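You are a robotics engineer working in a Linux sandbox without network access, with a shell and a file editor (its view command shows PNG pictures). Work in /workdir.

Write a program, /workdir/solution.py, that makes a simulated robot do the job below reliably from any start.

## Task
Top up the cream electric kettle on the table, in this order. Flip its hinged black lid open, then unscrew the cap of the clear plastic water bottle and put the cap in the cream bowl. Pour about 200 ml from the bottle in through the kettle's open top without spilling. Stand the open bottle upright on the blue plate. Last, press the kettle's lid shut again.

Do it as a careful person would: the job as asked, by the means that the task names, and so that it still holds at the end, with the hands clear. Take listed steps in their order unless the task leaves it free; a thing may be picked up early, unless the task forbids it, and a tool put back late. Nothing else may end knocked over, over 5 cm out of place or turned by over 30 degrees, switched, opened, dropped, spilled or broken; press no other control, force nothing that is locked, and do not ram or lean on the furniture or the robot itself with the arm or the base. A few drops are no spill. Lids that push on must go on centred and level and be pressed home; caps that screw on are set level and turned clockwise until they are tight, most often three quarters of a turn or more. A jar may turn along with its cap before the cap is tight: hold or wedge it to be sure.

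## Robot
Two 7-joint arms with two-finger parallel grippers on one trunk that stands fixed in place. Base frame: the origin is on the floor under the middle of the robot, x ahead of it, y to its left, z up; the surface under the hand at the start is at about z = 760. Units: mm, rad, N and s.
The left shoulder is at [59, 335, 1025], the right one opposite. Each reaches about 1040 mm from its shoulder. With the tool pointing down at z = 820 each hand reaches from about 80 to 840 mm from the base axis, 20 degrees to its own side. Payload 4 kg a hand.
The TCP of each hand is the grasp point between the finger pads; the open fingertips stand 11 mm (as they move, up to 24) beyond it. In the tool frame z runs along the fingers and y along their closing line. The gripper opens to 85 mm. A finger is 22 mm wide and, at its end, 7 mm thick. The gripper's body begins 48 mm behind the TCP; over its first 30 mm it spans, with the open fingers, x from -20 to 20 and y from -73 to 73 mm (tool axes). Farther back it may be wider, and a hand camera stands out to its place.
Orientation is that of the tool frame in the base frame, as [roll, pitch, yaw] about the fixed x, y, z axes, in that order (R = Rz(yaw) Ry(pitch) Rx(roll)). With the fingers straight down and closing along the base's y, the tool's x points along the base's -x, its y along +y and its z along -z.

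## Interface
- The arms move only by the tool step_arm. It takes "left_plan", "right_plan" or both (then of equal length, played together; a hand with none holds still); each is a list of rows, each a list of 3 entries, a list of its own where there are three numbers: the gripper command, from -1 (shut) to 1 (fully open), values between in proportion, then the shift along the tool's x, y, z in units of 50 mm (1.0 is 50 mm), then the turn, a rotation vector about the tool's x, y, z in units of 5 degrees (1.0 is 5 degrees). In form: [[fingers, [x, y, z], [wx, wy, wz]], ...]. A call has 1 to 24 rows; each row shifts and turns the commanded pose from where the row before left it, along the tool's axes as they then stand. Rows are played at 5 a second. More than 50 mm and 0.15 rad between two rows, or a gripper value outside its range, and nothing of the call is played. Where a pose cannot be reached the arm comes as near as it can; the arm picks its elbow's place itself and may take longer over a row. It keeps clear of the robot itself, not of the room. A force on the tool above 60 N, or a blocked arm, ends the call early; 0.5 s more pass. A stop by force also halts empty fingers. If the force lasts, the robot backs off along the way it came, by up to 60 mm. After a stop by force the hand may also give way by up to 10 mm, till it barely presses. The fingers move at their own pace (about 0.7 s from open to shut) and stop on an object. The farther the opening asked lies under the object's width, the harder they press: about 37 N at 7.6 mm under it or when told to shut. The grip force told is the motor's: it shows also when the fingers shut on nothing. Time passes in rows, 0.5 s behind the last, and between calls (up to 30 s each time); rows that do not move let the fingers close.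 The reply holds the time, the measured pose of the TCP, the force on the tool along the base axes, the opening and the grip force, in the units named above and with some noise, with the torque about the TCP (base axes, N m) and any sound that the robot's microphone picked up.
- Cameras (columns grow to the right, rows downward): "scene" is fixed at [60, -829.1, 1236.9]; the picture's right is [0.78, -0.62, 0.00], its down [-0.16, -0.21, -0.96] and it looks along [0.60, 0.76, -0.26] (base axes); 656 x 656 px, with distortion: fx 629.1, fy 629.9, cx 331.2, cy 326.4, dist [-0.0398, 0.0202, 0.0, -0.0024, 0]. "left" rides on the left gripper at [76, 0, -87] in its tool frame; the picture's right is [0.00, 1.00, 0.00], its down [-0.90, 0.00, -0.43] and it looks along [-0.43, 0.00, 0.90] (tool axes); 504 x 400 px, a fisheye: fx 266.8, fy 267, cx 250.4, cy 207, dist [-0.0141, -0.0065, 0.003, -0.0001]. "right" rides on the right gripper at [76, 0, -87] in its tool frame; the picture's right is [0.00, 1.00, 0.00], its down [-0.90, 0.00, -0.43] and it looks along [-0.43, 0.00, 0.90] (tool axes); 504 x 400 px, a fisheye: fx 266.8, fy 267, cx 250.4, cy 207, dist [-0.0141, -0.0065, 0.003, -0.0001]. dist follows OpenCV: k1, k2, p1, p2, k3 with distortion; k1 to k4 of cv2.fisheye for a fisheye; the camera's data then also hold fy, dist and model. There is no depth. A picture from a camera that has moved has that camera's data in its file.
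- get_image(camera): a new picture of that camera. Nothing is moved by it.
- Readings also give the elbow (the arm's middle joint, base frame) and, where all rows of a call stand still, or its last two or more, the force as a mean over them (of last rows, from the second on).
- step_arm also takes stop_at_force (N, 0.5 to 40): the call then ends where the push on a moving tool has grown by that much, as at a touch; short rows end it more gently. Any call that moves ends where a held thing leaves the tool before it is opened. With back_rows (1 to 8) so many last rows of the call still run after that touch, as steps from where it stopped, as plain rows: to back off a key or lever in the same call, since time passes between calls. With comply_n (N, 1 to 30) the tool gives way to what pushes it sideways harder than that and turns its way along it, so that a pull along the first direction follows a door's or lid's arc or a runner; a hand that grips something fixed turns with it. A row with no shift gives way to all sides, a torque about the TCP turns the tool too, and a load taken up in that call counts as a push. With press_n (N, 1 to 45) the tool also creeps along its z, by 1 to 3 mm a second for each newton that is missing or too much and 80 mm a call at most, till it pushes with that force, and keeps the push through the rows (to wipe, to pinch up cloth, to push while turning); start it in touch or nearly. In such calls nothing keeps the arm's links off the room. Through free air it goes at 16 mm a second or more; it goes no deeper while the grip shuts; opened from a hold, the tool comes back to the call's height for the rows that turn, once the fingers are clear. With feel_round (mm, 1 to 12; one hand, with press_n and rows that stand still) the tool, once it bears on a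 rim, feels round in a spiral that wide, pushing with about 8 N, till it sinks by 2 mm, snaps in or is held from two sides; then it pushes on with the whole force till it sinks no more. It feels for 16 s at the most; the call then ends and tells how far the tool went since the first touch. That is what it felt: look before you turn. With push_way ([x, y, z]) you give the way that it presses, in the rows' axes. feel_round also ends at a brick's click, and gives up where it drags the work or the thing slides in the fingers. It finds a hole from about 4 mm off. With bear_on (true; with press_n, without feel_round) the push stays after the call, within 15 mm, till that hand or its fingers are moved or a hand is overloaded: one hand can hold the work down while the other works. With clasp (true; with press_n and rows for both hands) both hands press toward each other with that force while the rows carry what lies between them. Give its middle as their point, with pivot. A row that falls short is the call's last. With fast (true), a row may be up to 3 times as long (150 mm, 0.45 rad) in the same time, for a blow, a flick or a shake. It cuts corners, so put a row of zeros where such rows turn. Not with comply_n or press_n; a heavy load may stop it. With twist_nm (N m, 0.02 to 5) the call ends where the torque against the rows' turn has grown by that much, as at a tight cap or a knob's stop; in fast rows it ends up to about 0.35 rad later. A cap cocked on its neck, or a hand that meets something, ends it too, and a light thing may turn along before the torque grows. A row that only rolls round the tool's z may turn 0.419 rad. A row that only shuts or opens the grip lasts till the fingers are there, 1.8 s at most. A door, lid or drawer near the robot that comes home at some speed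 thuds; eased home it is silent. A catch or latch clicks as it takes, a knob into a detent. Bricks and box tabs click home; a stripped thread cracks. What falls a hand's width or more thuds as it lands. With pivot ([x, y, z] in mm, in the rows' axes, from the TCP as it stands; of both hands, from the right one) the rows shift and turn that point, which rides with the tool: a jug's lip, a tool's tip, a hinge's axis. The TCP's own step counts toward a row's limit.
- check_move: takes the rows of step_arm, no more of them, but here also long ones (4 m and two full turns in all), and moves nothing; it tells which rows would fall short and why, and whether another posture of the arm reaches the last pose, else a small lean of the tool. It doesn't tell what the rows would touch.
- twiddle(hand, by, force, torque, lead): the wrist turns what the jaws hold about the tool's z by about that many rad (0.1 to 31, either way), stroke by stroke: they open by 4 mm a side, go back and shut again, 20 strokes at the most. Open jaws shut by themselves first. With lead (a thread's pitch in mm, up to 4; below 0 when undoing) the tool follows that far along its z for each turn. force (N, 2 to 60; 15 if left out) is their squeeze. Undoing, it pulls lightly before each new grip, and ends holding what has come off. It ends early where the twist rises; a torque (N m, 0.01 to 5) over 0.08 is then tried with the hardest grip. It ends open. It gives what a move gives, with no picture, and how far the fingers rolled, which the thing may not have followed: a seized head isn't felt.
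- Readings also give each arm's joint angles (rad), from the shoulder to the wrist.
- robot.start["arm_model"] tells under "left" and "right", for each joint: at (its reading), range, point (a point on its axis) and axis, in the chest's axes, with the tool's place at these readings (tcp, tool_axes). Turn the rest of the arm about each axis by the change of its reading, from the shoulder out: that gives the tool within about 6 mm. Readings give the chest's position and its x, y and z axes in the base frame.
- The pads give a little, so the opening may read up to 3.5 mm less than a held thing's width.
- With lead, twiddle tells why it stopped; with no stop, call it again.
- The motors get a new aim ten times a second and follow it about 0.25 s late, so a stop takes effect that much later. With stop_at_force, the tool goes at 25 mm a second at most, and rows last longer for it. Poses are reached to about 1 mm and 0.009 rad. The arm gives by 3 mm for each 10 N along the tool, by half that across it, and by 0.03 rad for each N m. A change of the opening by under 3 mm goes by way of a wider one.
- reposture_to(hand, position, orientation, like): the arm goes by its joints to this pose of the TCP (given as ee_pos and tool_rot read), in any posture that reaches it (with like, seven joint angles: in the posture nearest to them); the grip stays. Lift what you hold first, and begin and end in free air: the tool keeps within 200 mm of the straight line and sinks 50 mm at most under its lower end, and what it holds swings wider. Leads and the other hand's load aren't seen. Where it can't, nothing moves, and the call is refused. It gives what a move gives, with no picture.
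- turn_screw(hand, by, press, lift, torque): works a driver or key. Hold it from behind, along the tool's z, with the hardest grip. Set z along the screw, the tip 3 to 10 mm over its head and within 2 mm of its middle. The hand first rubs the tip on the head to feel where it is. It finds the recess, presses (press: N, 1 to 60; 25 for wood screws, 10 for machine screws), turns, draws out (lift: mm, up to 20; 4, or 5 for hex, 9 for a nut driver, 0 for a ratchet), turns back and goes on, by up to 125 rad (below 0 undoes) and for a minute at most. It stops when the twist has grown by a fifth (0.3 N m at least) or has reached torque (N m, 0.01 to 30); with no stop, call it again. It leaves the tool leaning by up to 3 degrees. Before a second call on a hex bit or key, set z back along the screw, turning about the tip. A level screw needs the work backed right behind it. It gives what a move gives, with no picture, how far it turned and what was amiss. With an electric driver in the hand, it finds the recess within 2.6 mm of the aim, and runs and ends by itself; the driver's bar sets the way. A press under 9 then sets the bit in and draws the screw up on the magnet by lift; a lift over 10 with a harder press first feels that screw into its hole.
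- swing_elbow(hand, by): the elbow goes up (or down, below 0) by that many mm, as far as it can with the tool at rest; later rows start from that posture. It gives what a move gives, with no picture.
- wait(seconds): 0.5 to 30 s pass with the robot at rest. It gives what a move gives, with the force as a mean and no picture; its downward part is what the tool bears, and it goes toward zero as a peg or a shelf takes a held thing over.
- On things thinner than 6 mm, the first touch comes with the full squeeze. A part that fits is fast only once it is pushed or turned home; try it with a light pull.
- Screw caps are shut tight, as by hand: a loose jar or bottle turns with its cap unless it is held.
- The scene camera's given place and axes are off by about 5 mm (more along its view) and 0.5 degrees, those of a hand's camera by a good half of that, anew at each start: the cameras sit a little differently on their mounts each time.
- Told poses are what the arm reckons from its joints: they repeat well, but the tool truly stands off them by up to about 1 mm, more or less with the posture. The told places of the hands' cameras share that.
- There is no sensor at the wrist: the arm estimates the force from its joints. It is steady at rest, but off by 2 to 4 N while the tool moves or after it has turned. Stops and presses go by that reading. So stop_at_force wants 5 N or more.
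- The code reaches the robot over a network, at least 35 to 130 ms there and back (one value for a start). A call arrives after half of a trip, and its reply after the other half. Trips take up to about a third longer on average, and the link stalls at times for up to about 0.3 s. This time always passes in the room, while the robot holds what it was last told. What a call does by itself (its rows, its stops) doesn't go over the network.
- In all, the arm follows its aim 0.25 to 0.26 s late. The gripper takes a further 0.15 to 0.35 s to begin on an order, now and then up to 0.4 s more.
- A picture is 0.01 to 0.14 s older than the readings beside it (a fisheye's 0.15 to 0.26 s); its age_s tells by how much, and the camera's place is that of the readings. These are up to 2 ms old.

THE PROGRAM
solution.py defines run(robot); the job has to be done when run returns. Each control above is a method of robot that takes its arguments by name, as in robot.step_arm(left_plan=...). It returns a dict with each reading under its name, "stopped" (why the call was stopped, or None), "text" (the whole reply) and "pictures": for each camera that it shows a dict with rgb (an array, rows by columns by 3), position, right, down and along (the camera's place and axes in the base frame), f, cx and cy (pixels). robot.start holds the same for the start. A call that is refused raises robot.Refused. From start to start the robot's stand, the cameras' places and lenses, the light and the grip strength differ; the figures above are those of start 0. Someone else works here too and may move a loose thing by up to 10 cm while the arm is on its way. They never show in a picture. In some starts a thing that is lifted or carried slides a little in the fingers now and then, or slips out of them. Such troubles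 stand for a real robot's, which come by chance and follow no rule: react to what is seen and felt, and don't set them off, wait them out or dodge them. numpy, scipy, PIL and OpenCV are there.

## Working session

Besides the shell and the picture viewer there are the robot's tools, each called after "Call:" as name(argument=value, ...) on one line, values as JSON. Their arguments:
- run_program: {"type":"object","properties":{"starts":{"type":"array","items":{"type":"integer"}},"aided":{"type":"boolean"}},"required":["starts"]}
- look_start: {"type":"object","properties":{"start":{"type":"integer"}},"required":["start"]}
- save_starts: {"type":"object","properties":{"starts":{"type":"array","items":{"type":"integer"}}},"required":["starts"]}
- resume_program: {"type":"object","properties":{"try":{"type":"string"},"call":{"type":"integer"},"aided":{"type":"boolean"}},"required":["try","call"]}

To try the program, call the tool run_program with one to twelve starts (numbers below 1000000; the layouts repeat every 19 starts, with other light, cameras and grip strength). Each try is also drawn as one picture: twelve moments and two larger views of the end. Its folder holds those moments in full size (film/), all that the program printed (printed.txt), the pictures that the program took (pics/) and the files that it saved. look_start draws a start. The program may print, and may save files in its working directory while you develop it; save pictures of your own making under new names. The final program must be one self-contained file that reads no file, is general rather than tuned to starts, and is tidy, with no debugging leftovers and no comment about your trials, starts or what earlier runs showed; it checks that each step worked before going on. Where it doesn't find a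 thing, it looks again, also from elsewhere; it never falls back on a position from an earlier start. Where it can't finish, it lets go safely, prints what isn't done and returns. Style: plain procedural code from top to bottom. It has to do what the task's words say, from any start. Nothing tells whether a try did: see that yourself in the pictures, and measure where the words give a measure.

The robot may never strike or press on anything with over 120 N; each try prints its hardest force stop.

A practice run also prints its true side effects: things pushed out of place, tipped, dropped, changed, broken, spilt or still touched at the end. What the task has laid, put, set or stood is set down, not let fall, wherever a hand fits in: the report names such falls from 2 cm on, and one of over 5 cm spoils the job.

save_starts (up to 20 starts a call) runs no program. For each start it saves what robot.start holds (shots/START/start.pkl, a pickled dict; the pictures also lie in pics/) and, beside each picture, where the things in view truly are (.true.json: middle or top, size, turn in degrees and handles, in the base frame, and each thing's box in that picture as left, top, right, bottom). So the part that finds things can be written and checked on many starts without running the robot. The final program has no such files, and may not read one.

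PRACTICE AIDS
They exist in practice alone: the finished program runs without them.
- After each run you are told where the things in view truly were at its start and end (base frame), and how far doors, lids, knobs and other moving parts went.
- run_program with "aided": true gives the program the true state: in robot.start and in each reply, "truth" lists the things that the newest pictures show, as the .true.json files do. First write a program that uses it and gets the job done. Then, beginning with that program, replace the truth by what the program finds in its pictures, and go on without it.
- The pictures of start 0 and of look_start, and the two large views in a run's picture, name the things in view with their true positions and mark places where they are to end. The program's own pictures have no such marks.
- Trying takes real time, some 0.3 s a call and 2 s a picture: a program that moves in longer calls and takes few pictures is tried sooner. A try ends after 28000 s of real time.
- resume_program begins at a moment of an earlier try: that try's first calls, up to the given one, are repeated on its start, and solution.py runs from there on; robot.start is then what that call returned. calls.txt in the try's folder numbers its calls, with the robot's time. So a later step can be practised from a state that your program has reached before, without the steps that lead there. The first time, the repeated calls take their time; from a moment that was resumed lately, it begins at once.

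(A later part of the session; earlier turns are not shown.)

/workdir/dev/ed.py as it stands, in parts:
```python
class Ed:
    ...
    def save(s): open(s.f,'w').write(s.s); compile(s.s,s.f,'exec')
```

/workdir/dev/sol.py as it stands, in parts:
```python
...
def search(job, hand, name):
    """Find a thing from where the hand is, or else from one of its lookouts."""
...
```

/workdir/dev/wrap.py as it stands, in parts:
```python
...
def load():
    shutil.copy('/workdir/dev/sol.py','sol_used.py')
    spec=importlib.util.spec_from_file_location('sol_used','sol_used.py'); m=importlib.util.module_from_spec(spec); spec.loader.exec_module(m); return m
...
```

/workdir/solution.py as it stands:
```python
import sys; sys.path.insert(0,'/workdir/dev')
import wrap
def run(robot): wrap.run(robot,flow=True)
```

```bash
cd /workdir; sed -n 830,1221p dev/sol.py
```

```text
        to_lookout(job, "right")
        for hand, names in SURVEYED.items():
            view = look(job, hand)
            for name in names:
                spot(job, view, name)
        set_fingers(job, "left", 85)
        close_in(job, "left", "bottle", bottle_way)
        grip_bottle(job)
        job.picked_up_at = job.places["bottle"]


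def see_grasp(job):
    """Note where the open bottle's ring now is in the tool frame, and return the view."""
    for _ in range(3):
        view = look(job, "left")
        position, axes = pose(job, "left")
        ring = find_ring(view, position + axes @ job.ring, axes[:, [1, 2, 0]])
        if ring is not None:
            job.ring = axes.T @ (ring - position)
            return view
    raise Trouble("the bottle's neck is not to be seen")


def slide(job):
    return job.ring - (RING_HEIGHT - HOLD_HEIGHT) * X


def has_slid(job):
    return np.any(np.abs(slide(job)) > SLIDE_LIMITS)


def bottle_axis(job):
    """The way up along the held bottle in the tool frame. Toward the palm it may have shifted as well as leaned."""
    return unit(job.ring * [1, has_slid(job), 0.5])


def held_bottle(job):
    """The foot of the held bottle and the way up along it."""
    position, axes = pose(job, "left")
    up = axes @ bottle_axis(job)
    return position + axes @ job.ring - RING_HEIGHT * up, up


def left_heading(job):
    return heading_and_pitch(pose(job, "left")[1])[0]


def bottle_pose(job, mouth, heading, tilt=0):
    """The left tool's pose that has the bottle's mouth at a point, tilted to the left of the heading."""
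    up = bottle_axis(job)
    axes = turn(toward(heading), -tilt) @ tool_axes(heading, 0) @ turn(np.cross(up, X), np.degrees(1))
    return mouth - axes @ (job.ring + (BOTTLE_HEIGHT - RING_HEIGHT) * up), axes


def carrying_path(job, goal, heading):
    """A low path for the upright bottle that ends with its foot at the goal."""
    foot, height = held_bottle(job)[0], max(goal[2], TABLE + CARRY_HEIGHT)
    for name, radius, top in (("plate", PLATE_RADIUS, PLATE_HEIGHT), ("bowl", BOWL_RADIUS, BOWL_HEIGHT)):
        if off_line(job.places[name], foot, goal) < radius + 45:
            height = max(height, TABLE + top + CARRY_HEIGHT)
    path = []
    for share in np.linspace(0, 1, 7):
        mouth = at_height(foot + share * (goal - foot), height + BOTTLE_HEIGHT)
        position, axes = bottle_pose(job, mouth, (1 - share) * left_heading(job) + share * heading)
        while 0 < share < 1 and cramped("left", position, axes):
            position = position + 5 * axes[:, 2]
        path.append((position, axes))
    return path + [bottle_pose(job, goal + BOTTLE_HEIGHT * Z, heading)]


def carry_over(job, goal):
    """Carry the upright bottle to just over a place."""
    for heading in side_headings(job, goal):
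        path = carrying_path(job, goal + CARRY_HEIGHT * Z, heading)
        if in_reach(job, "left", path + way_in(goal + HOLD_HEIGHT * Z, heading)[:0:-1]):
            follow(job, "left", path, 20, 4)
            return
    raise Trouble("the place for the bottle is out of reach")


def lower_bottle(job, goal):
    """Lower the bottle onto a place under it; True if it stands there."""
    if not job.capped:
        see_grasp(job)
    job.places["bottle"] = goal
    return lower(job, "left", *bottle_pose(job, goal + BOTTLE_HEIGHT * Z, left_heading(job)), slack=6)


def leave_bottle(job):
    release(job, "left", 85)
    follow(job, "left", way_in(pose(job, "left")[0], left_heading(job))[-2:0:-1], 15, 5)


def grip_anew(job):
    """Stand the bottle on the table under it, and grip it again where it should be held."""
    if not lower_bottle(job, at_height(held_bottle(job)[0], TABLE)):
        raise Trouble("the bottle does not stand on the table")
    release(job, "left", 85)
    for _ in range(2):
        if not stays(job, look(job, "left"), "bottle", 30):
            raise Trouble("the bottle is no longer between the fingers")
        follow(job, "left", way_in(job.places["bottle"] + HOLD_HEIGHT * Z, left_heading(job))[-1:], 5, 2)
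    grip_bottle(job)


def move_bottle(job, goal):
    carry_over(job, goal)
    if not lower_bottle(job, goal):
        raise Trouble("the bottle does not stand on the table")


def put_bottle_down(job):
    if job.held["left"] == "bottle":
        foot = held_bottle(job)[0]
        if foot[2] > job.places["bottle"][2] + 5 or apart(foot, job.places["bottle"]) > 10:
            move_bottle(job, free_spot(job, job.picked_up_at, ("kettle", "bowl", "plate")))
        leave_bottle(job)


# ---------------------------------------------------------------- the cap

def cap_way(job):
    top = job.places["bottle"] + CAP_TOP * Z
    return [(top + over * Z, leaned("right", top + over * Z, tool_axes(-90, 90))) for over in (100, 45, 9)]


def cap_in_reach(foot):
    return wrist_distance("right", foot + (CAP_TOP + 45) * Z, tool_axes(0, 90)) < WRIST_REACH


def unscrew_cap(job):
    if not job.capped:
        return
    hold_bottle(job)
    if not cap_in_reach(job.places["bottle"]):
        move_bottle(job, free_spot(job, job.places["bottle"], ("kettle", "bowl", "plate"),
                                   lambda point: cap_in_reach(point + 10 * unit(point - SHOULDER["right"]))))
    set_fingers(job, "right", 45)
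    close_in(job, "right", "bottle", cap_way)
    for _ in range(3):
        job.reading = job.robot.twiddle(hand="right", by=-12, force=25, lead=-3, torque=2.0)
        if "come off" in job.reading["text"]:
            break
    else:
        raise Trouble("the cap has not come off")
    job.fingers["right"], job.held["right"] = -1.0, "cap"
    try:
        shift(job, "right", 40 * Z, 10)
    finally:
        expected = job.places["bottle"] + RING_HEIGHT * Z
        ring = find_ring(look(job, "left"), expected, np.eye(3))
        job.capped = ring is None or abs(ring[2] - expected[2]) > 6
    if job.capped:
        raise Trouble("the bottle's neck is not free")


def way_down(place, heights):
    """Poses of the right hand at these heights over a place."""
    heading = min(bearing(place - SHOULDER["right"]) + 150, 170)
    points = [at_height(place, TABLE + height) for height in heights]
    return [(point, leaned("right", point, tool_axes(heading, 90))) for point in points]


def loose_cap_way(job):
    """The way down to the loose cap, with the hand turned and leaned to keep clear of the things around."""
    cap = job.places["cap"]
    around = [name for name in BULK if apart(cap, job.places[name]) > BULK[name][0]]
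    choices = []
    for heading in bearing(cap - SHOULDER["right"]) + np.arange(150, -160, -15):
        for pitch in (90, 100, 110, 120):
            axes = tool_axes(heading, pitch)
            room = hand_room(job, cap - CAP_GRIP * axes[:, 2], axes, around)
            if room > 2:
                choices.append((0.4 * pitch - min(room, 20), axes))
    for _, axes in sorted(choices, key=lambda choice: choice[0]):
        way = [(cap - back * axes[:, 2], axes) for back in (220, 130, 85)]
        if in_reach(job, "right", route(job, "right", *way[0]) + way[1:]):
            return way
    raise Trouble("the cap lies where the hand can't get at it")


def pick_up_cap(job):
    set_fingers(job, "right", 50)
    close_in(job, "right", "cap", loose_cap_way)
    position, axes = pose(job, "right")
    goal = job.places["cap"] - CAP_GRIP * axes[:, 2]
    try:
        follow(job, "right", [(goal, axes)], 4, touch=6)
        if np.linalg.norm(pose(job, "right")[0] - goal) > 10:
            raise Trouble("something is in the way to the cap")
        grip(job, "right", "cap", 2 * CAP_RADIUS)
    finally:
        follow(job, "right", [(position - 100 * axes[:, 2], axes)], 15)


def lay_cap(job, floor):
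    """Lay the cap down on what is under it at that height, and rise; True if it was laid."""
    position, axes = pose(job, "right")
    laid = lower(job, "right", at_height(position, floor + 23), axes, slack=15)
    if laid:
        release(job, "right", 42)
    follow(job, "right", [(at_height(position, TABLE + 200), axes)], 25)
    return laid


def cap_in_bowl(job):
    search(job, "right", "bowl")
    search(job, "right", "cap")
    return apart(job.places["cap"], job.places["bowl"]) < BOWL_RADIUS - 20


def put_cap_in_bowl(job):
    if job.held["right"] is None:
        put_bottle_down(job)
        draw_back(job)
        if cap_in_bowl(job):
            return
        pick_up_cap(job)
    for _ in range(3):
        close_in(job, "right", "bowl", lambda job: way_down(job.places["bowl"], (260, 160, 100)))
        if lay_cap(job, TABLE + BOWL_FLOOR):
            break
    if job.held["right"] or not cap_in_bowl(job):
        raise Trouble("the cap is not in the bowl")


# ---------------------------------------------------------------- pouring

def pour_pose(job, heading, tilt):
    short, over = (np.interp(tilt, POUR_TILT, table) for table in (POUR_SHORT, POUR_OVER))
    mouth = at_height(job.places["kettle"], TABLE + RIM_HEIGHT + over) - short * toward(heading + 90)
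    return bottle_pose(job, mouth, heading, tilt)


def tip(job, heading, start, end, swing):
    tilts = np.linspace(start, end, int(abs(end - start) / swing) + 2)[1:]
    follow(job, "left", [pour_pose(job, heading, tilt) for tilt in tilts])


def watch_kettle(job):
    for _ in range(3):
        to_watch(job)
        if stays(job, look(job, "right"), "kettle", 50):
            return
        search(job, "right", "kettle")
    raise Trouble("the open kettle can't be kept in sight")


def come_to_kettle(job):
    """Carry the bottle up beside the kettle's spout, and return the hand's heading there."""
    for offset in (0, 10, -10, 20, -20, 30, -30, 40):
        heading = job.places["kettle"][2] - 90 + offset
        foot = at_height(job.places["kettle"], TABLE + CARRY_HEIGHT)
        path = carrying_path(job, foot - POUR_SHORT[0] * toward(heading + 90), heading)
        if in_reach(job, "left", path + [pour_pose(job, heading, tilt) for tilt in POUR_TILT]):
            follow(job, "left", path, 20, 4)
            return heading
    raise Trouble("the kettle is out of reach")


def water_left(job):
    for _ in range(4):
        view = see_grasp(job)
        if has_slid(job):
            grip_anew(job)
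        elif (level := water_level(view, *held_bottle(job))) is not None:
            return volume_upright(level)
    raise Trouble("the water's level is not to be seen")


def ready_to_pour(job):
    return not has_slid(job) and stays(job, look(job, "right"), "kettle", 15)


def pour_down_to(job, heading, volume, goal):
    """Tip the bottle over the kettle till about the goal is left in it; False if a last look forbids it."""
    onset, last = tilt_keeping(volume), tilt_keeping(goal - POUR_LAG_ML)
    dry = min(onset - 14, 62)
    try:
        tip(job, heading, 0, dry, 4)
        see_grasp(job)
        if not ready_to_pour(job):
            return False
        tip(job, heading, dry, onset - 3, 2)
        tip(job, heading, onset - 3, last, 0.7)
        job.reading = job.robot.wait(seconds=4.5)
        return True
    finally:
        if job.held["left"]:
            tip(job, heading, np.degrees(np.arccos(np.clip(held_bottle(job)[1][2], -1, 1))), 0, 4)


def pour(job):
    for _ in range(4):
        hold_bottle(job)
        watch_kettle(job)
        heading = come_to_kettle(job)
        for _ in range(3):
            volume = water_left(job)
            job.full = job.full or volume
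            if job.full - volume > POUR_ML - 20:
                print(f"Poured about {job.full - volume:.0f} ml.")
                return
            if not (ready_to_pour(job) and pour_down_to(job, heading, volume, job.full - POUR_ML)):
                break
    raise Trouble("too little has been poured")


def on_plate(job):
    return apart(job.places["bottle"], job.places["plate"]) < PLATE_RADIUS - 55


def plate_floor(job):
    """The middle of the plate's floor, or a spot a little short of it at the end of the left arm's reach."""
    way = at_height(job.places["plate"] - SHOULDER["left"], 0)
    return job.places["plate"] + PLATE_FLOOR * Z - np.clip(np.linalg.norm(way) - LEVEL_REACH, 0, 25) * unit(way)


def stand_bottle(job):
    to_lookout(job, "right")
    search(job, "right", "plate")
    if job.held["left"] is None:
        search(job, "left", "bottle")
        if on_plate(job):
            return
        hold_bottle(job)
    for _ in range(4):
        see_grasp(job)
        carry_over(job, plate_floor(job))
        if stays(job, look(job, "right"), "plate", 15):
            if lower_bottle(job, plate_floor(job)):
                leave_bottle(job)
                break
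        search(job, "right", "plate")
    if job.held["left"] or not (spot(job, look(job, "left"), "bottle") and on_plate(job)):
        raise Trouble("the bottle does not stand on the plate")


# ---------------------------------------------------------------- the job

def draw_back(job):
    """Let go of the lid, and take the hands that carry nothing back to their places of rest."""
    if job.held["right"] is None:
        to_lookout(job, "right")
    if job.held["left"] != "bottle":
        release(job, "left", 85)
        position, axes = pose(job, "left")
        if job.wrist_up and position[2] < TABLE + HOLD_HEIGHT + 50:
            leave_bottle(job)
        elif not job.wrist_up and position[2] < TRAVEL_HEIGHT - 60:
            shift(job, "left", -50 * axes[:, 2])
        to_lookout(job, "left")


def put_cap_down(job):
    if job.held["right"]:
        place = free_spot(job, job.places["bowl"], BULK, lambda point: apart(point, job.places["bottle"]) > 150)
        travel(job, "right", *way_down(place, [260])[0])
        follow(job, "right", way_down(place, [100]), 25, touch=12)
        lay_cap(job, TABLE)


def attempt(job, step):
    try:
        step(job)
        return True
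    except (Trouble, job.robot.Refused) as trouble:
        print("Trouble:", trouble)
        return False


def run(robot):
    job = SimpleNamespace(
        robot=robot, reading=robot.start, mounts={hand: np.zeros(6) for hand in LOOKOUTS},
        fingers={hand: 1.0 for hand in LOOKOUTS}, held={hand: None for hand in LOOKOUTS},
        wrist_up=False, places={}, lid=0, lid_in_doubt=False, capped=True,
        picked_up_at=None, ring=None, full=None)
    steps = [("find the things", survey), ("open the kettle's lid", open_lid), ("unscrew the cap", unscrew_cap),
             ("put the cap in the bowl", put_cap_in_bowl), ("pour the water", pour),
             ("stand the bottle on the plate", stand_bottle), ("press the lid shut", shut_lid),
             ("clear the hands", draw_back)]
    for number, (_, step) in enumerate(steps):
        for _ in range(3):
            if attempt(job, step):
                break
            attempt(job, draw_back)
        else:
            for way_out in (put_cap_down, draw_back, put_bottle_down, draw_back):
                attempt(job, way_out)
            print("Not done:", "; ".join(name for name, _ in steps[number:]))
            return
    print("The kettle is topped up.")
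```

```bash
cd /workdir; python3 - <<'E'
import ast,re
src=open('dev/sol.py').read()
t=ast.parse(src)
names=set()
for n in t.body:
    if isinstance(n,ast.Assign):
        for x in ast.walk(n.targets[0]):
            if isinstance(x,ast.Name): names.add(x.id)
    elif isinstance(n,(ast.FunctionDef,ast.ClassDef)): names.add(n.name)
    elif isinstance(n,(ast.Import,ast.ImportFrom)):
        for a in n.names: names.add(a.asname or a.name)
for n in sorted(names):
    if len(re.findall(r'\b'+n+r'\b',src))<2: print('unused',n)
print([l for l in src.splitlines() if re.search(r'truth|open\(|pickle|start \d|trial',l)])
E
cp solution.py dev/solution_wrapper.py; cp dev/sol.py solution.py; python3 -c "import solution; print('ok')"; rm -rf __pycache__
```

```text
unused run
['        def misses(trial):', '            return np.r_[np.sum((edges(trial)[0] - found) * normals, 1) * good / 0.7, (trial - guess) / spread]', '    def edges(trial):', '        pixels, normals = loop_edges(view, [loop + trial[3] * Z for loop in kettle_loops(view, trial, angle)[:parts]])']
ok
```

Call:
run_program(starts=[100,101,102,103,104,105,106,107,108,109,110,111])

```text
start 100: the program ran to its end; ended at 244 s after 129 calls; force stops 0; side effects: none; picture: runs/022_start100/film.png
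truly, at the start (base frame, mm): electric kettle lid middle [619.0, 183.0, 959.0], turned to -0.0 degrees (shut 0.0, open 82.0); water bottle middle [590.0, -70.0, 866.0], turned 90.0 degrees; electric kettle middle [620.0, 211.0, 858.0], turned 90.0 degrees; side plate middle [710.0, -280.0, 770.0], turned 90.0 degrees; lid middle [590.0, -70.0, 970.0], turned 90.0 degrees; cereal bowl middle [490.0, -250.0, 794.0], turned 90.0 degrees
truly, at the end (base frame, mm): electric kettle lid middle [618.0, 184.0, 959.0], turned to -0.0 degrees (shut 0.0, open 82.0); water bottle middle [707.0, -280.0, 873.0], turned 79.0 degrees; electric kettle middle [619.0, 212.0, 858.0], turned 90.0 degrees; side plate middle [710.0, -280.0, 770.0], turned 90.0 degrees; cereal bowl middle [490.0, -250.0, 794.0], turned 90.0 degrees; lid middle [488.0, -250.0, 774.0], turned -19.0 degrees
truly, parts that move: electric kettle lid turns from 0 (shut) to 82 (open) degrees: -0 at the start, -0 to 82 on the way, -0 at the end; electric kettle switch turns from 0 (shut) to 14 (open) degrees: -0 at the start, -0 to -0 on the way, 0 at the end
Poured about 210 ml.
The kettle is topped up.

start 101: the program ran to its end; ended at 239 s after 129 calls; force stops 0; side effects: none; picture: runs/022_start101/film.png
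truly, at the start (base frame, mm): electric kettle lid middle [619.0, 134.0, 959.0], turned to -0.0 degrees (shut 0.0, open 82.0); water bottle middle [590.0, -120.0, 866.0], turned 90.0 degrees; electric kettle middle [620.0, 162.0, 858.0], turned 90.0 degrees; side plate middle [710.0, -330.0, 770.0], turned 90.0 degrees; lid middle [590.0, -120.0, 970.0], turned 90.0 degrees; cereal bowl middle [490.0, -300.0, 794.0], turned 90.0 degrees
truly, at the end (base frame, mm): electric kettle lid middle [619.0, 134.0, 959.0], turned to -0.0 degrees (shut 0.0, open 82.0); water bottle middle [706.0, -332.0, 873.0], turned 85.0 degrees; electric kettle middle [619.0, 162.0, 858.0], turned 90.0 degrees; side plate middle [710.0, -330.0, 770.0], turned 90.0 degrees; cereal bowl middle [490.0, -300.0, 794.0], turned 90.0 degrees; lid middle [488.0, -299.0, 774.0], turned -25.0 degrees
truly, parts that move: electric kettle lid turns from 0 (shut) to 82 (open) degrees: -0 at the start, -0 to 82 on the way, -0 at the end; electric kettle switch turns from 0 (shut) to 14 (open) degrees: -0 at the start, -0 to -0 on the way, 0 at the end
Poured about 197 ml.
The kettle is topped up.

start 102: the program ran to its end; ended at 237 s after 129 calls; force stops 0; side effects: none; picture: runs/022_start102/film.png
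truly, at the start (base frame, mm): electric kettle lid middle [569.0, 183.0, 959.0], turned to -0.0 degrees (shut 0.0, open 82.0); water bottle middle [540.0, -70.0, 866.0], turned 90.0 degrees; electric kettle middle [570.0, 211.0, 858.0], turned 90.0 degrees; side plate middle [660.0, -280.0, 770.0], turned 90.0 degrees; lid middle [540.0, -70.0, 970.0], turned 90.0 degrees; cereal bowl middle [440.0, -250.0, 794.0], turned 90.0 degrees
truly, at the end (base frame, mm): electric kettle lid middle [569.0, 184.0, 959.0], turned to -0.0 degrees (shut 0.0, open 82.0); water bottle middle [655.0, -281.0, 873.0], turned 84.0 degrees; electric kettle middle [570.0, 212.0, 858.0], turned 90.0 degrees; side plate middle [660.0, -280.0, 770.0], turned 90.0 degrees; cereal bowl middle [440.0, -250.0, 794.0], turned 90.0 degrees; lid middle [437.0, -250.0, 774.0], turned -18.0 degrees; electric kettle switch middle [666.0, 235.0, 782.0], turned to 0.0 degrees (shut 0.0, open 14.0)
truly, parts that move: electric kettle lid turns from 0 (shut) to 82 (open) degrees: -0 at the start, -0 to 82 on the way, -0 at the end; electric kettle switch turns from 0 (shut) to 14 (open) degrees: -0 at the start, -0 to -0 on the way, 0 at the end
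Poured about 194 ml.
The kettle is topped up.

start 103: the program ran to its end; ended at 238 s after 129 calls; force stops 0; side effects: none; picture: runs/022_start103/film.png
truly, at the start (base frame, mm): electric kettle lid middle [619.0, 183.0, 959.0], turned to -0.0 degrees (shut 0.0, open 82.0); water bottle middle [590.0, -70.0, 866.0], turned 90.0 degrees; electric kettle middle [620.0, 211.0, 858.0], turned 90.0 degrees; side plate middle [710.0, -280.0, 770.0], turned 90.0 degrees; lid middle [590.0, -70.0, 970.0], turned 90.0 degrees; cereal bowl middle [490.0, -250.0, 794.0], turned 90.0 degrees
truly, at the end (base frame, mm): electric kettle lid middle [618.0, 184.0, 959.0], turned to -0.0 degrees (shut 0.0, open 82.0); water bottle middle [704.0, -282.0, 873.0], turned 79.0 degrees; electric kettle middle [619.0, 212.0, 858.0], turned 90.0 degrees; side plate middle [710.0, -280.0, 770.0], turned 90.0 degrees; cereal bowl middle [490.0, -250.0, 794.0], turned 90.0 degrees; lid middle [488.0, -249.0, 774.0], turned -18.0 degrees
truly, parts that move: electric kettle lid turns from 0 (shut) to 82 (open) degrees: -0 at the start, -0 to 82 on the way, -0 at the end; electric kettle switch turns from 0 (shut) to 14 (open) degrees: -0 at the start, -0 to -0 on the way, 0 at the end
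Poured about 214 ml.
The kettle is topped up.

start 104: the program ran to its end; ended at 226 s after 128 calls; force stops 0; side effects: none; picture: runs/022_start104/film.png
truly, at the start (base frame, mm): electric kettle lid middle [619.0, 134.0, 959.0], turned to -0.0 degrees (shut 0.0, open 82.0); water bottle middle [590.0, -120.0, 866.0], turned 90.0 degrees; electric kettle middle [620.0, 162.0, 858.0], turned 90.0 degrees; side plate middle [710.0, -330.0, 770.0], turned 90.0 degrees; lid middle [590.0, -120.0, 970.0], turned 90.0 degrees
truly, at the end (base frame, mm): electric kettle lid middle [619.0, 134.0, 959.0], turned to -0.0 degrees (shut 0.0, open 82.0); water bottle middle [706.0, -329.0, 873.0], turned 86.0 degrees; electric kettle middle [620.0, 162.0, 858.0], turned 89.0 degrees; side plate middle [710.0, -330.0, 770.0], turned 90.0 degrees; cereal bowl middle [490.0, -300.0, 794.0], turned 90.0 degrees; lid middle [488.0, -300.0, 774.0], turned -25.0 degrees
truly, parts that move: electric kettle lid turns from 0 (shut) to 82 (open) degrees: -0 at the start, -0 to 82 on the way, -0 at the end; electric kettle switch turns from 0 (shut) to 14 (open) degrees: -0 at the start, -0 to -0 on the way, 0 at the end
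Poured about 196 ml.
The kettle is topped up.

start 105: the program ran to its end; ended at 241 s after 128 calls; force stops 0; side effects: none; picture: runs/022_start105/film.png
truly, at the start (base frame, mm): electric kettle lid middle [569.0, 183.0, 959.0], turned to -0.0 degrees (shut 0.0, open 82.0); water bottle middle [540.0, -70.0, 866.0], turned 90.0 degrees; electric kettle middle [570.0, 211.0, 858.0], turned 90.0 degrees; side plate middle [660.0, -280.0, 770.0], turned 90.0 degrees; lid middle [540.0, -70.0, 970.0], turned 90.0 degrees; cereal bowl middle [440.0, -250.0, 794.0], turned 90.0 degrees
truly, at the end (base frame, mm): electric kettle lid middle [569.0, 184.0, 959.0], turned to -0.0 degrees (shut 0.0, open 82.0); water bottle middle [655.0, -281.0, 873.0], turned 88.0 degrees; electric kettle middle [569.0, 212.0, 858.0], turned 90.0 degrees; side plate middle [660.0, -280.0, 770.0], turned 90.0 degrees; cereal bowl middle [440.0, -250.0, 794.0], turned 90.0 degrees; lid middle [437.0, -250.0, 774.0], turned -18.0 degrees; electric kettle switch middle [666.0, 236.0, 782.0], turned to 0.0 degrees (shut 0.0, open 14.0)
truly, parts that move: electric kettle lid turns from 0 (shut) to 82 (open) degrees: -0 at the start, -0 to 82 on the way, -0 at the end; electric kettle switch turns from 0 (shut) to 14 (open) degrees: -0 at the start, -0 to -0 on the way, 0 at the end
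Poured about 197 ml.
The kettle is topped up.

start 106: the program ran to its end; ended at 247 s after 142 calls; force stops 0; side effects: none; picture: runs/022_start106/film.png
truly, at the start (base frame, mm): electric kettle lid middle [619.0, 183.0, 959.0], turned to -0.0 degrees (shut 0.0, open 82.0); water bottle middle [590.0, -70.0, 866.0], turned 90.0 degrees; electric kettle middle [620.0, 211.0, 858.0], turned 90.0 degrees; side plate middle [710.0, -280.0, 770.0], turned 90.0 degrees; lid middle [590.0, -70.0, 970.0], turned 90.0 degrees
truly, at the end (base frame, mm): electric kettle lid middle [619.0, 185.0, 959.0], turned to -0.0 degrees (shut 0.0, open 82.0); water bottle middle [706.0, -282.0, 873.0], turned 83.0 degrees; electric kettle middle [620.0, 213.0, 858.0], turned 89.0 degrees; side plate middle [710.0, -280.0, 770.0], turned 90.0 degrees; cereal bowl middle [490.0, -250.0, 794.0], turned 90.0 degrees; lid middle [489.0, -250.0, 774.0], turned -19.0 degrees
truly, parts that move: electric kettle lid turns from 0 (shut) to 82 (open) degrees: -0 at the start, -0 to 82 on the way, -0 at the end; electric kettle switch turns from 0 (shut) to 14 (open) degrees: -0 at the start, -0 to -0 on the way, 0 at the end
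Poured about 208 ml.
The kettle is topped up.

start 107: the program ran to its end; ended at 230 s after 128 calls; force stops 0; side effects: none; picture: runs/022_start107/film.png
truly, at the start (base frame, mm): electric kettle lid middle [569.0, 184.0, 959.0], turned to -0.0 degrees (shut 0.0, open 82.0); water bottle middle [540.0, -70.0, 866.0], turned 90.0 degrees; electric kettle middle [570.0, 212.0, 858.0], turned 90.0 degrees; side plate middle [660.0, -280.0, 770.0], turned 90.0 degrees; lid middle [540.0, -70.0, 970.0], turned 90.0 degrees; cereal bowl middle [440.0, -250.0, 794.0], turned 90.0 degrees
truly, at the end (base frame, mm): electric kettle lid middle [570.0, 183.0, 959.0], turned to -0.0 degrees (shut 0.0, open 82.0); water bottle middle [653.0, -280.0, 873.0], turned 86.0 degrees; electric kettle middle [570.0, 211.0, 858.0], turned 90.0 degrees; side plate middle [660.0, -280.0, 770.0], turned 90.0 degrees; cereal bowl middle [440.0, -250.0, 794.0], turned 90.0 degrees; lid middle [441.0, -251.0, 774.0], turned -17.0 degrees; electric kettle switch middle [667.0, 235.0, 782.0], turned to 0.0 degrees (shut 0.0, open 14.0)
truly, parts that move: electric kettle lid turns from 0 (shut) to 82 (open) degrees: -0 at the start, -0 to 82 on the way, -0 at the end; electric kettle switch turns from 0 (shut) to 14 (open) degrees: -0 at the start, -0 to -0 on the way, 0 at the end
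Poured about 202 ml.
The kettle is topped up.

start 108: the program ran to its end; ended at 203 s after 118 calls; force stops 0; side effects: spare water is still touched; picture: runs/022_start108/film.png
truly, at the start (base frame, mm): electric kettle lid middle [619.0, 183.0, 959.0], turned to -0.0 degrees (shut 0.0, open 82.0); water bottle middle [590.0, -70.0, 866.0], turned 90.0 degrees; electric kettle middle [620.0, 211.0, 858.0], turned 90.0 degrees; side plate middle [710.0, -280.0, 770.0], turned 90.0 degrees; lid middle [590.0, -70.0, 970.0], turned 90.0 degrees; cereal bowl middle [490.0, -250.0, 794.0], turned 90.0 degrees
truly, at the end (base frame, mm): electric kettle lid middle [619.0, 233.0, 1016.0], turned to 82.0 degrees (shut 0.0, open 82.0); water bottle middle [651.0, -3.0, 869.0], turned 130.0 degrees; electric kettle middle [620.0, 212.0, 858.0], turned 90.0 degrees; side plate middle [710.0, -280.0, 770.0], turned 90.0 degrees; electric kettle switch middle [717.0, 236.0, 782.0], turned to 0.0 degrees (shut 0.0, open 14.0); cereal bowl middle [490.0, -250.0, 794.0], turned 90.0 degrees; lid middle [489.0, -251.0, 774.0], turned -20.0 degrees
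truly, parts that move: electric kettle lid turns from 0 (shut) to 82 (open) degrees: -0 at the start, -0 to 82 on the way, 82 at the end; electric kettle switch turns from 0 (shut) to 14 (open) degrees: -0 at the start, -0 to -0 on the way, 0 at the end
Trouble: the left hand did not get through: stopped in row 16 (left hand): the arm was blocked; the commanded pose is now the measured one
Trouble: the left hand did not get through: stopped in row 6 (left hand): the arm was blocked; the commanded pose is now the measured one
Trouble: the left hand did not get through: stopped in row 9 (left hand): the arm was blocked; the commanded pose is now the measured one
Trouble: the left hand did not get through: stopped in row 8 (left hand): the arm was blocked; the commanded pose is now the measured one
Not done: pour the water; stand the bottle on the plate; press the lid shut; clear the hands

start 109: the program ran to its end; ended at 235 s after 129 calls; force stops 0; side effects: none; picture: runs/022_start109/film.png
truly, at the start (base frame, mm): electric kettle lid middle [569.0, 183.0, 959.0], turned to -0.0 degrees (shut 0.0, open 82.0); water bottle middle [540.0, -70.0, 866.0], turned 90.0 degrees; electric kettle middle [570.0, 211.0, 858.0], turned 90.0 degrees; side plate middle [660.0, -280.0, 770.0], turned 90.0 degrees; lid middle [540.0, -70.0, 970.0], turned 90.0 degrees; cereal bowl middle [440.0, -250.0, 794.0], turned 90.0 degrees
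truly, at the end (base frame, mm): electric kettle lid middle [569.0, 184.0, 959.0], turned to -0.0 degrees (shut 0.0, open 82.0); water bottle middle [654.0, -281.0, 873.0], turned 84.0 degrees; electric kettle middle [570.0, 212.0, 858.0], turned 90.0 degrees; side plate middle [660.0, -280.0, 770.0], turned 90.0 degrees; cereal bowl middle [440.0, -250.0, 794.0], turned 90.0 degrees; lid middle [438.0, -251.0, 774.0], turned -17.0 degrees; electric kettle switch middle [667.0, 235.0, 782.0], turned to 0.0 degrees (shut 0.0, open 14.0)
truly, parts that move: electric kettle lid turns from 0 (shut) to 82 (open) degrees: -0 at the start, -0 to 82 on the way, -0 at the end; electric kettle switch turns from 0 (shut) to 14 (open) degrees: -0 at the start, -0 to -0 on the way, 0 at the end
Poured about 194 ml.
The kettle is topped up.

start 110: the program ran to its end; ended at 233 s after 129 calls; force stops 0; side effects: none; picture: runs/022_start110/film.png
truly, at the start (base frame, mm): electric kettle lid middle [619.0, 183.0, 959.0], turned to -0.0 degrees (shut 0.0, open 82.0); water bottle middle [590.0, -70.0, 866.0], turned 90.0 degrees; electric kettle middle [620.0, 211.0, 858.0], turned 90.0 degrees; side plate middle [710.0, -280.0, 770.0], turned 90.0 degrees; lid middle [590.0, -70.0, 970.0], turned 90.0 degrees; cereal bowl middle [490.0, -250.0, 794.0], turned 90.0 degrees
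truly, at the end (base frame, mm): electric kettle lid middle [619.0, 185.0, 959.0], turned to -0.0 degrees (shut 0.0, open 82.0); water bottle middle [705.0, -282.0, 873.0], turned 80.0 degrees; electric kettle middle [620.0, 213.0, 858.0], turned 89.0 degrees; side plate middle [710.0, -280.0, 770.0], turned 90.0 degrees; cereal bowl middle [490.0, -250.0, 794.0], turned 90.0 degrees; lid middle [488.0, -249.0, 774.0], turned -19.0 degrees
truly, parts that move: electric kettle lid turns from 0 (shut) to 82 (open) degrees: -0 at the start, -0 to 82 on the way, -0 at the end; electric kettle switch turns from 0 (shut) to 14 (open) degrees: -0 at the start, -0 to -0 on the way, 0 at the end
Poured about 211 ml.
The kettle is topped up.

start 111: the program ran to its end; ended at 234 s after 128 calls; force stops 0; side effects: none; picture: runs/022_start111/film.png
truly, at the start (base frame, mm): electric kettle lid middle [569.0, 184.0, 959.0], turned to -0.0 degrees (shut 0.0, open 82.0); water bottle middle [540.0, -70.0, 866.0], turned 90.0 degrees; electric kettle middle [570.0, 212.0, 858.0], turned 90.0 degrees; side plate middle [660.0, -280.0, 770.0], turned 90.0 degrees; lid middle [540.0, -70.0, 970.0], turned 90.0 degrees; cereal bowl middle [440.0, -250.0, 794.0], turned 90.0 degrees
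truly, at the end (base frame, mm): electric kettle lid middle [569.0, 184.0, 959.0], turned to -0.0 degrees (shut 0.0, open 82.0); water bottle middle [654.0, -281.0, 873.0], turned 85.0 degrees; electric kettle middle [570.0, 212.0, 858.0], turned 90.0 degrees; side plate middle [660.0, -280.0, 770.0], turned 90.0 degrees; cereal bowl middle [440.0, -250.0, 794.0], turned 90.0 degrees; lid middle [439.0, -252.0, 774.0], turned -18.0 degrees; electric kettle switch middle [667.0, 235.0, 782.0], turned to 0.0 degrees (shut 0.0, open 14.0)
truly, parts that move: electric kettle lid turns from 0 (shut) to 82 (open) degrees: -0 at the start, -0 to 82 on the way, -0 at the end; electric kettle switch turns from 0 (shut) to 14 (open) degrees: -0 at the start, -0 to -0 on the way, 0 at the end
Poured about 199 ml.
The kettle is topped up.
```

```bash
cd /workdir/runs/022_start108; ls; ls film pics | head -80; cut -c1-260 calls.txt | sed -n 60,130p
```

```text
calls.txt
film
film.png
pics
printed.txt
solution.py
film:
00_0s.png
01_11s.png
02_26s.png
03_40s.png
04_56s.png
05_76s.png
06_92s.png
07_119s.png
08_138s.png
09_155s.png
10_187s.png
11_203s.png

pics:
000_left.json
000_left.png
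000_right.json
000_right.png
000_scene.json
000_scene.png
007_left.json
007_left.png
010_right.json
010_right.png
015_left.json
015_left.png
019_left.json
019_left.png
027_left.json
027_left.png
030_left.json
030_left.png
032_right.json
032_right.png
042_left.json
042_left.png
046_left.json
046_left.png
050_left.json
050_left.png
053_left.json
053_left.png
062_right.json
062_right.png
066_right.json
066_right.png
072_left.json
072_left.png
076_right.json
076_right.png
080_right.json
080_right.png
088_right.json
088_right.png
090_right.json
090_right.png
094_right.json
094_right.png
098_left.json
098_left.png
100_left.json
100_left.png
106_left.json
106_left.png
109_left.json
109_left.png
114_left.json
114_left.png
116_right.json
116_right.png
119_left.json
119_left.png
122_left.json
122_left.png
124_left.json
124_left.png
130_right.json
130_right.png
137_right.json
60 113.3 s get_image
61 118.0 s step_arm
62 119.1 s wait
63 119.2 s get_image
64 122.3 s step_arm
65 124.8 s step_arm
66 127.4 s step_arm
67 128.7 s step_arm
68 130.7 s step_arm
69 131.8 s wait
70 131.8 s get_image
71 133.1 s wait
72 133.2 s get_image
73 138.4 s step_arm
74 139.5 s wait
75 139.5 s get_image
76 139.7 s check_move
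77 143.0 s step_arm
78 144.1 s wait
79 144.2 s get_image
80 145.3 s wait
81 145.4 s get_image
82 146.3 s step_arm
83 147.6 s step_arm
84 148.8 s step_arm
85 149.9 s wait
86 149.9 s get_image
87 151.0 s step_arm
88 152.0 s wait
89 152.1 s get_image
90 152.9 s step_arm
91 154.8 s step_arm
92 155.9 s wait
93 155.9 s get_image
94 157.0 s wait
95 157.1 s get_image
96 161.0 s step_arm
97 162.1 s wait
98 162.1 s get_image
99 163.2 s wait
100 163.3 s get_image
101 164.4 s wait
102 164.5 s get_image
103 168.8 s step_arm
104 173.9 s step_arm
105 178.9 s step_arm
106 180.0 s wait
107 180.0 s get_image
108 180.2 s check_move
109 181.9 s step_arm
110 186.9 s step_arm
111 191.8 s step_arm
112 192.9 s wait
113 193.0 s get_image
114 193.2 s check_move
115 195.5 s step_arm
116 200.6 s step_arm
117 200.7 s check_move
118 202.7 s step_arm
```

View /workdir/runs/022_start108/film.png

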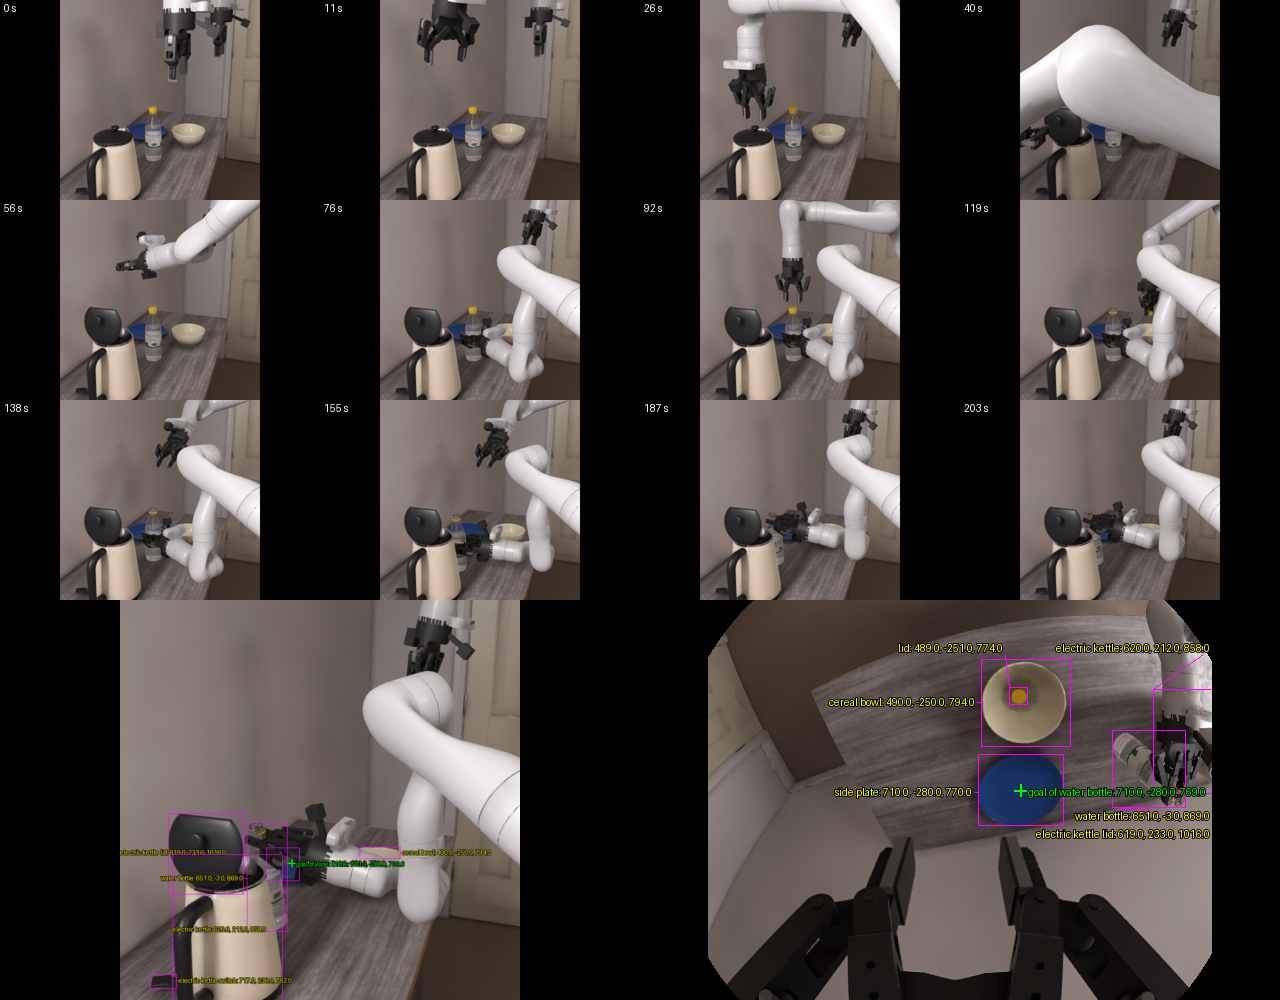

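```bash
cd /workdir/runs/022_start108; ls pics | grep png | tail -22; cat pics/119_left.json; python3 - <<'E'
from PIL import Image, ImageDraw
import glob,json
fs=sorted(glob.glob('pics/*_left.png'))[-12:]
W=Image.new('RGB',(504*4,400*3))
for i,f in enumerate(fs):
    im=Image.open(f).convert('RGB'); ImageDraw.Draw(im).text((5,5),f,fill=(255,255,0)); W.paste(im,(504*(i%4),400*(i//4)))
    j=json.load(open(f[:-4]+'.json')); print(f,j.get('position'),j.get('along'),j.get('right'))
W.save('/tmp/m.png')
E
```

```text
046_left.png
050_left.png
053_left.png
062_right.png
066_right.png
072_left.png
076_right.png
080_right.png
088_right.png
090_right.png
094_right.png
098_left.png
100_left.png
106_left.png
109_left.png
114_left.png
116_right.png
119_left.png
122_left.png
124_left.png
130_right.png
137_right.png
{"position": [532.3, 117.4, 1023.2], "right": [0.0025, -0.4715, 0.8819], "down": [-0.436, -0.7942, -0.4234], "along": [0.9, -0.3835, -0.2076], "f": 266.8, "cx": 250.4, "cy": 207.0, "fy": 267.0, "dist": [-0.0141, -0.0065, 0.003, -0.0001], "model": "fisheye", "age_s": 0.21}pics/046_left.png [498.1, 0.1, 1054.0] [0.4557, -0.3437, -0.8212] [-0.6061, -0.7954, -0.0034]
pics/050_left.png [508.0, -6.4, 990.6] [0.5026, -0.3846, -0.7743] [-0.6002, -0.7998, 0.0077]
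pics/053_left.png [494.3, 2.2, 945.7] [0.7213, -0.5447, -0.4279] [-0.6046, -0.7965, -0.0052]
pics/072_left.png [524.3, -19.9, 946.4] [0.7193, -0.5465, -0.4289] [-0.6046, -0.7966, 0.001]
pics/098_left.png [531.4, 29.2, 957.6] [0.9031, -0.0137, -0.4293] [-0.0117, -0.9999, 0.0073]
pics/100_left.png [531.4, 29.2, 957.6] [0.9031, -0.0136, -0.4292] [-0.0116, -0.9999, 0.0071]
pics/106_left.png [534.4, 15.7, 956.7] [0.8976, 0.0175, -0.4405] [-0.0131, -0.9977, -0.0666]
pics/109_left.png [531.3, 22.8, 946.1] [0.9029, -0.0106, -0.4297] [-0.0125, -0.9999, -0.002]
pics/114_left.png [531.4, 23.2, 946.0] [0.9033, -0.0118, -0.4288] [-0.0129, -0.9999, 0.0003]
pics/119_left.png [532.3, 117.4, 1023.2] [0.9, -0.3835, -0.2076] [0.0025, -0.4715, 0.8819]
pics/122_left.png [532.3, 117.4, 1023.1] [0.9, -0.3834, -0.2077] [0.0025, -0.4715, 0.8819]
pics/124_left.png [532.4, 117.4, 1023.1] [0.9, -0.3834, -0.2077] [0.0025, -0.4715, 0.8819]
```

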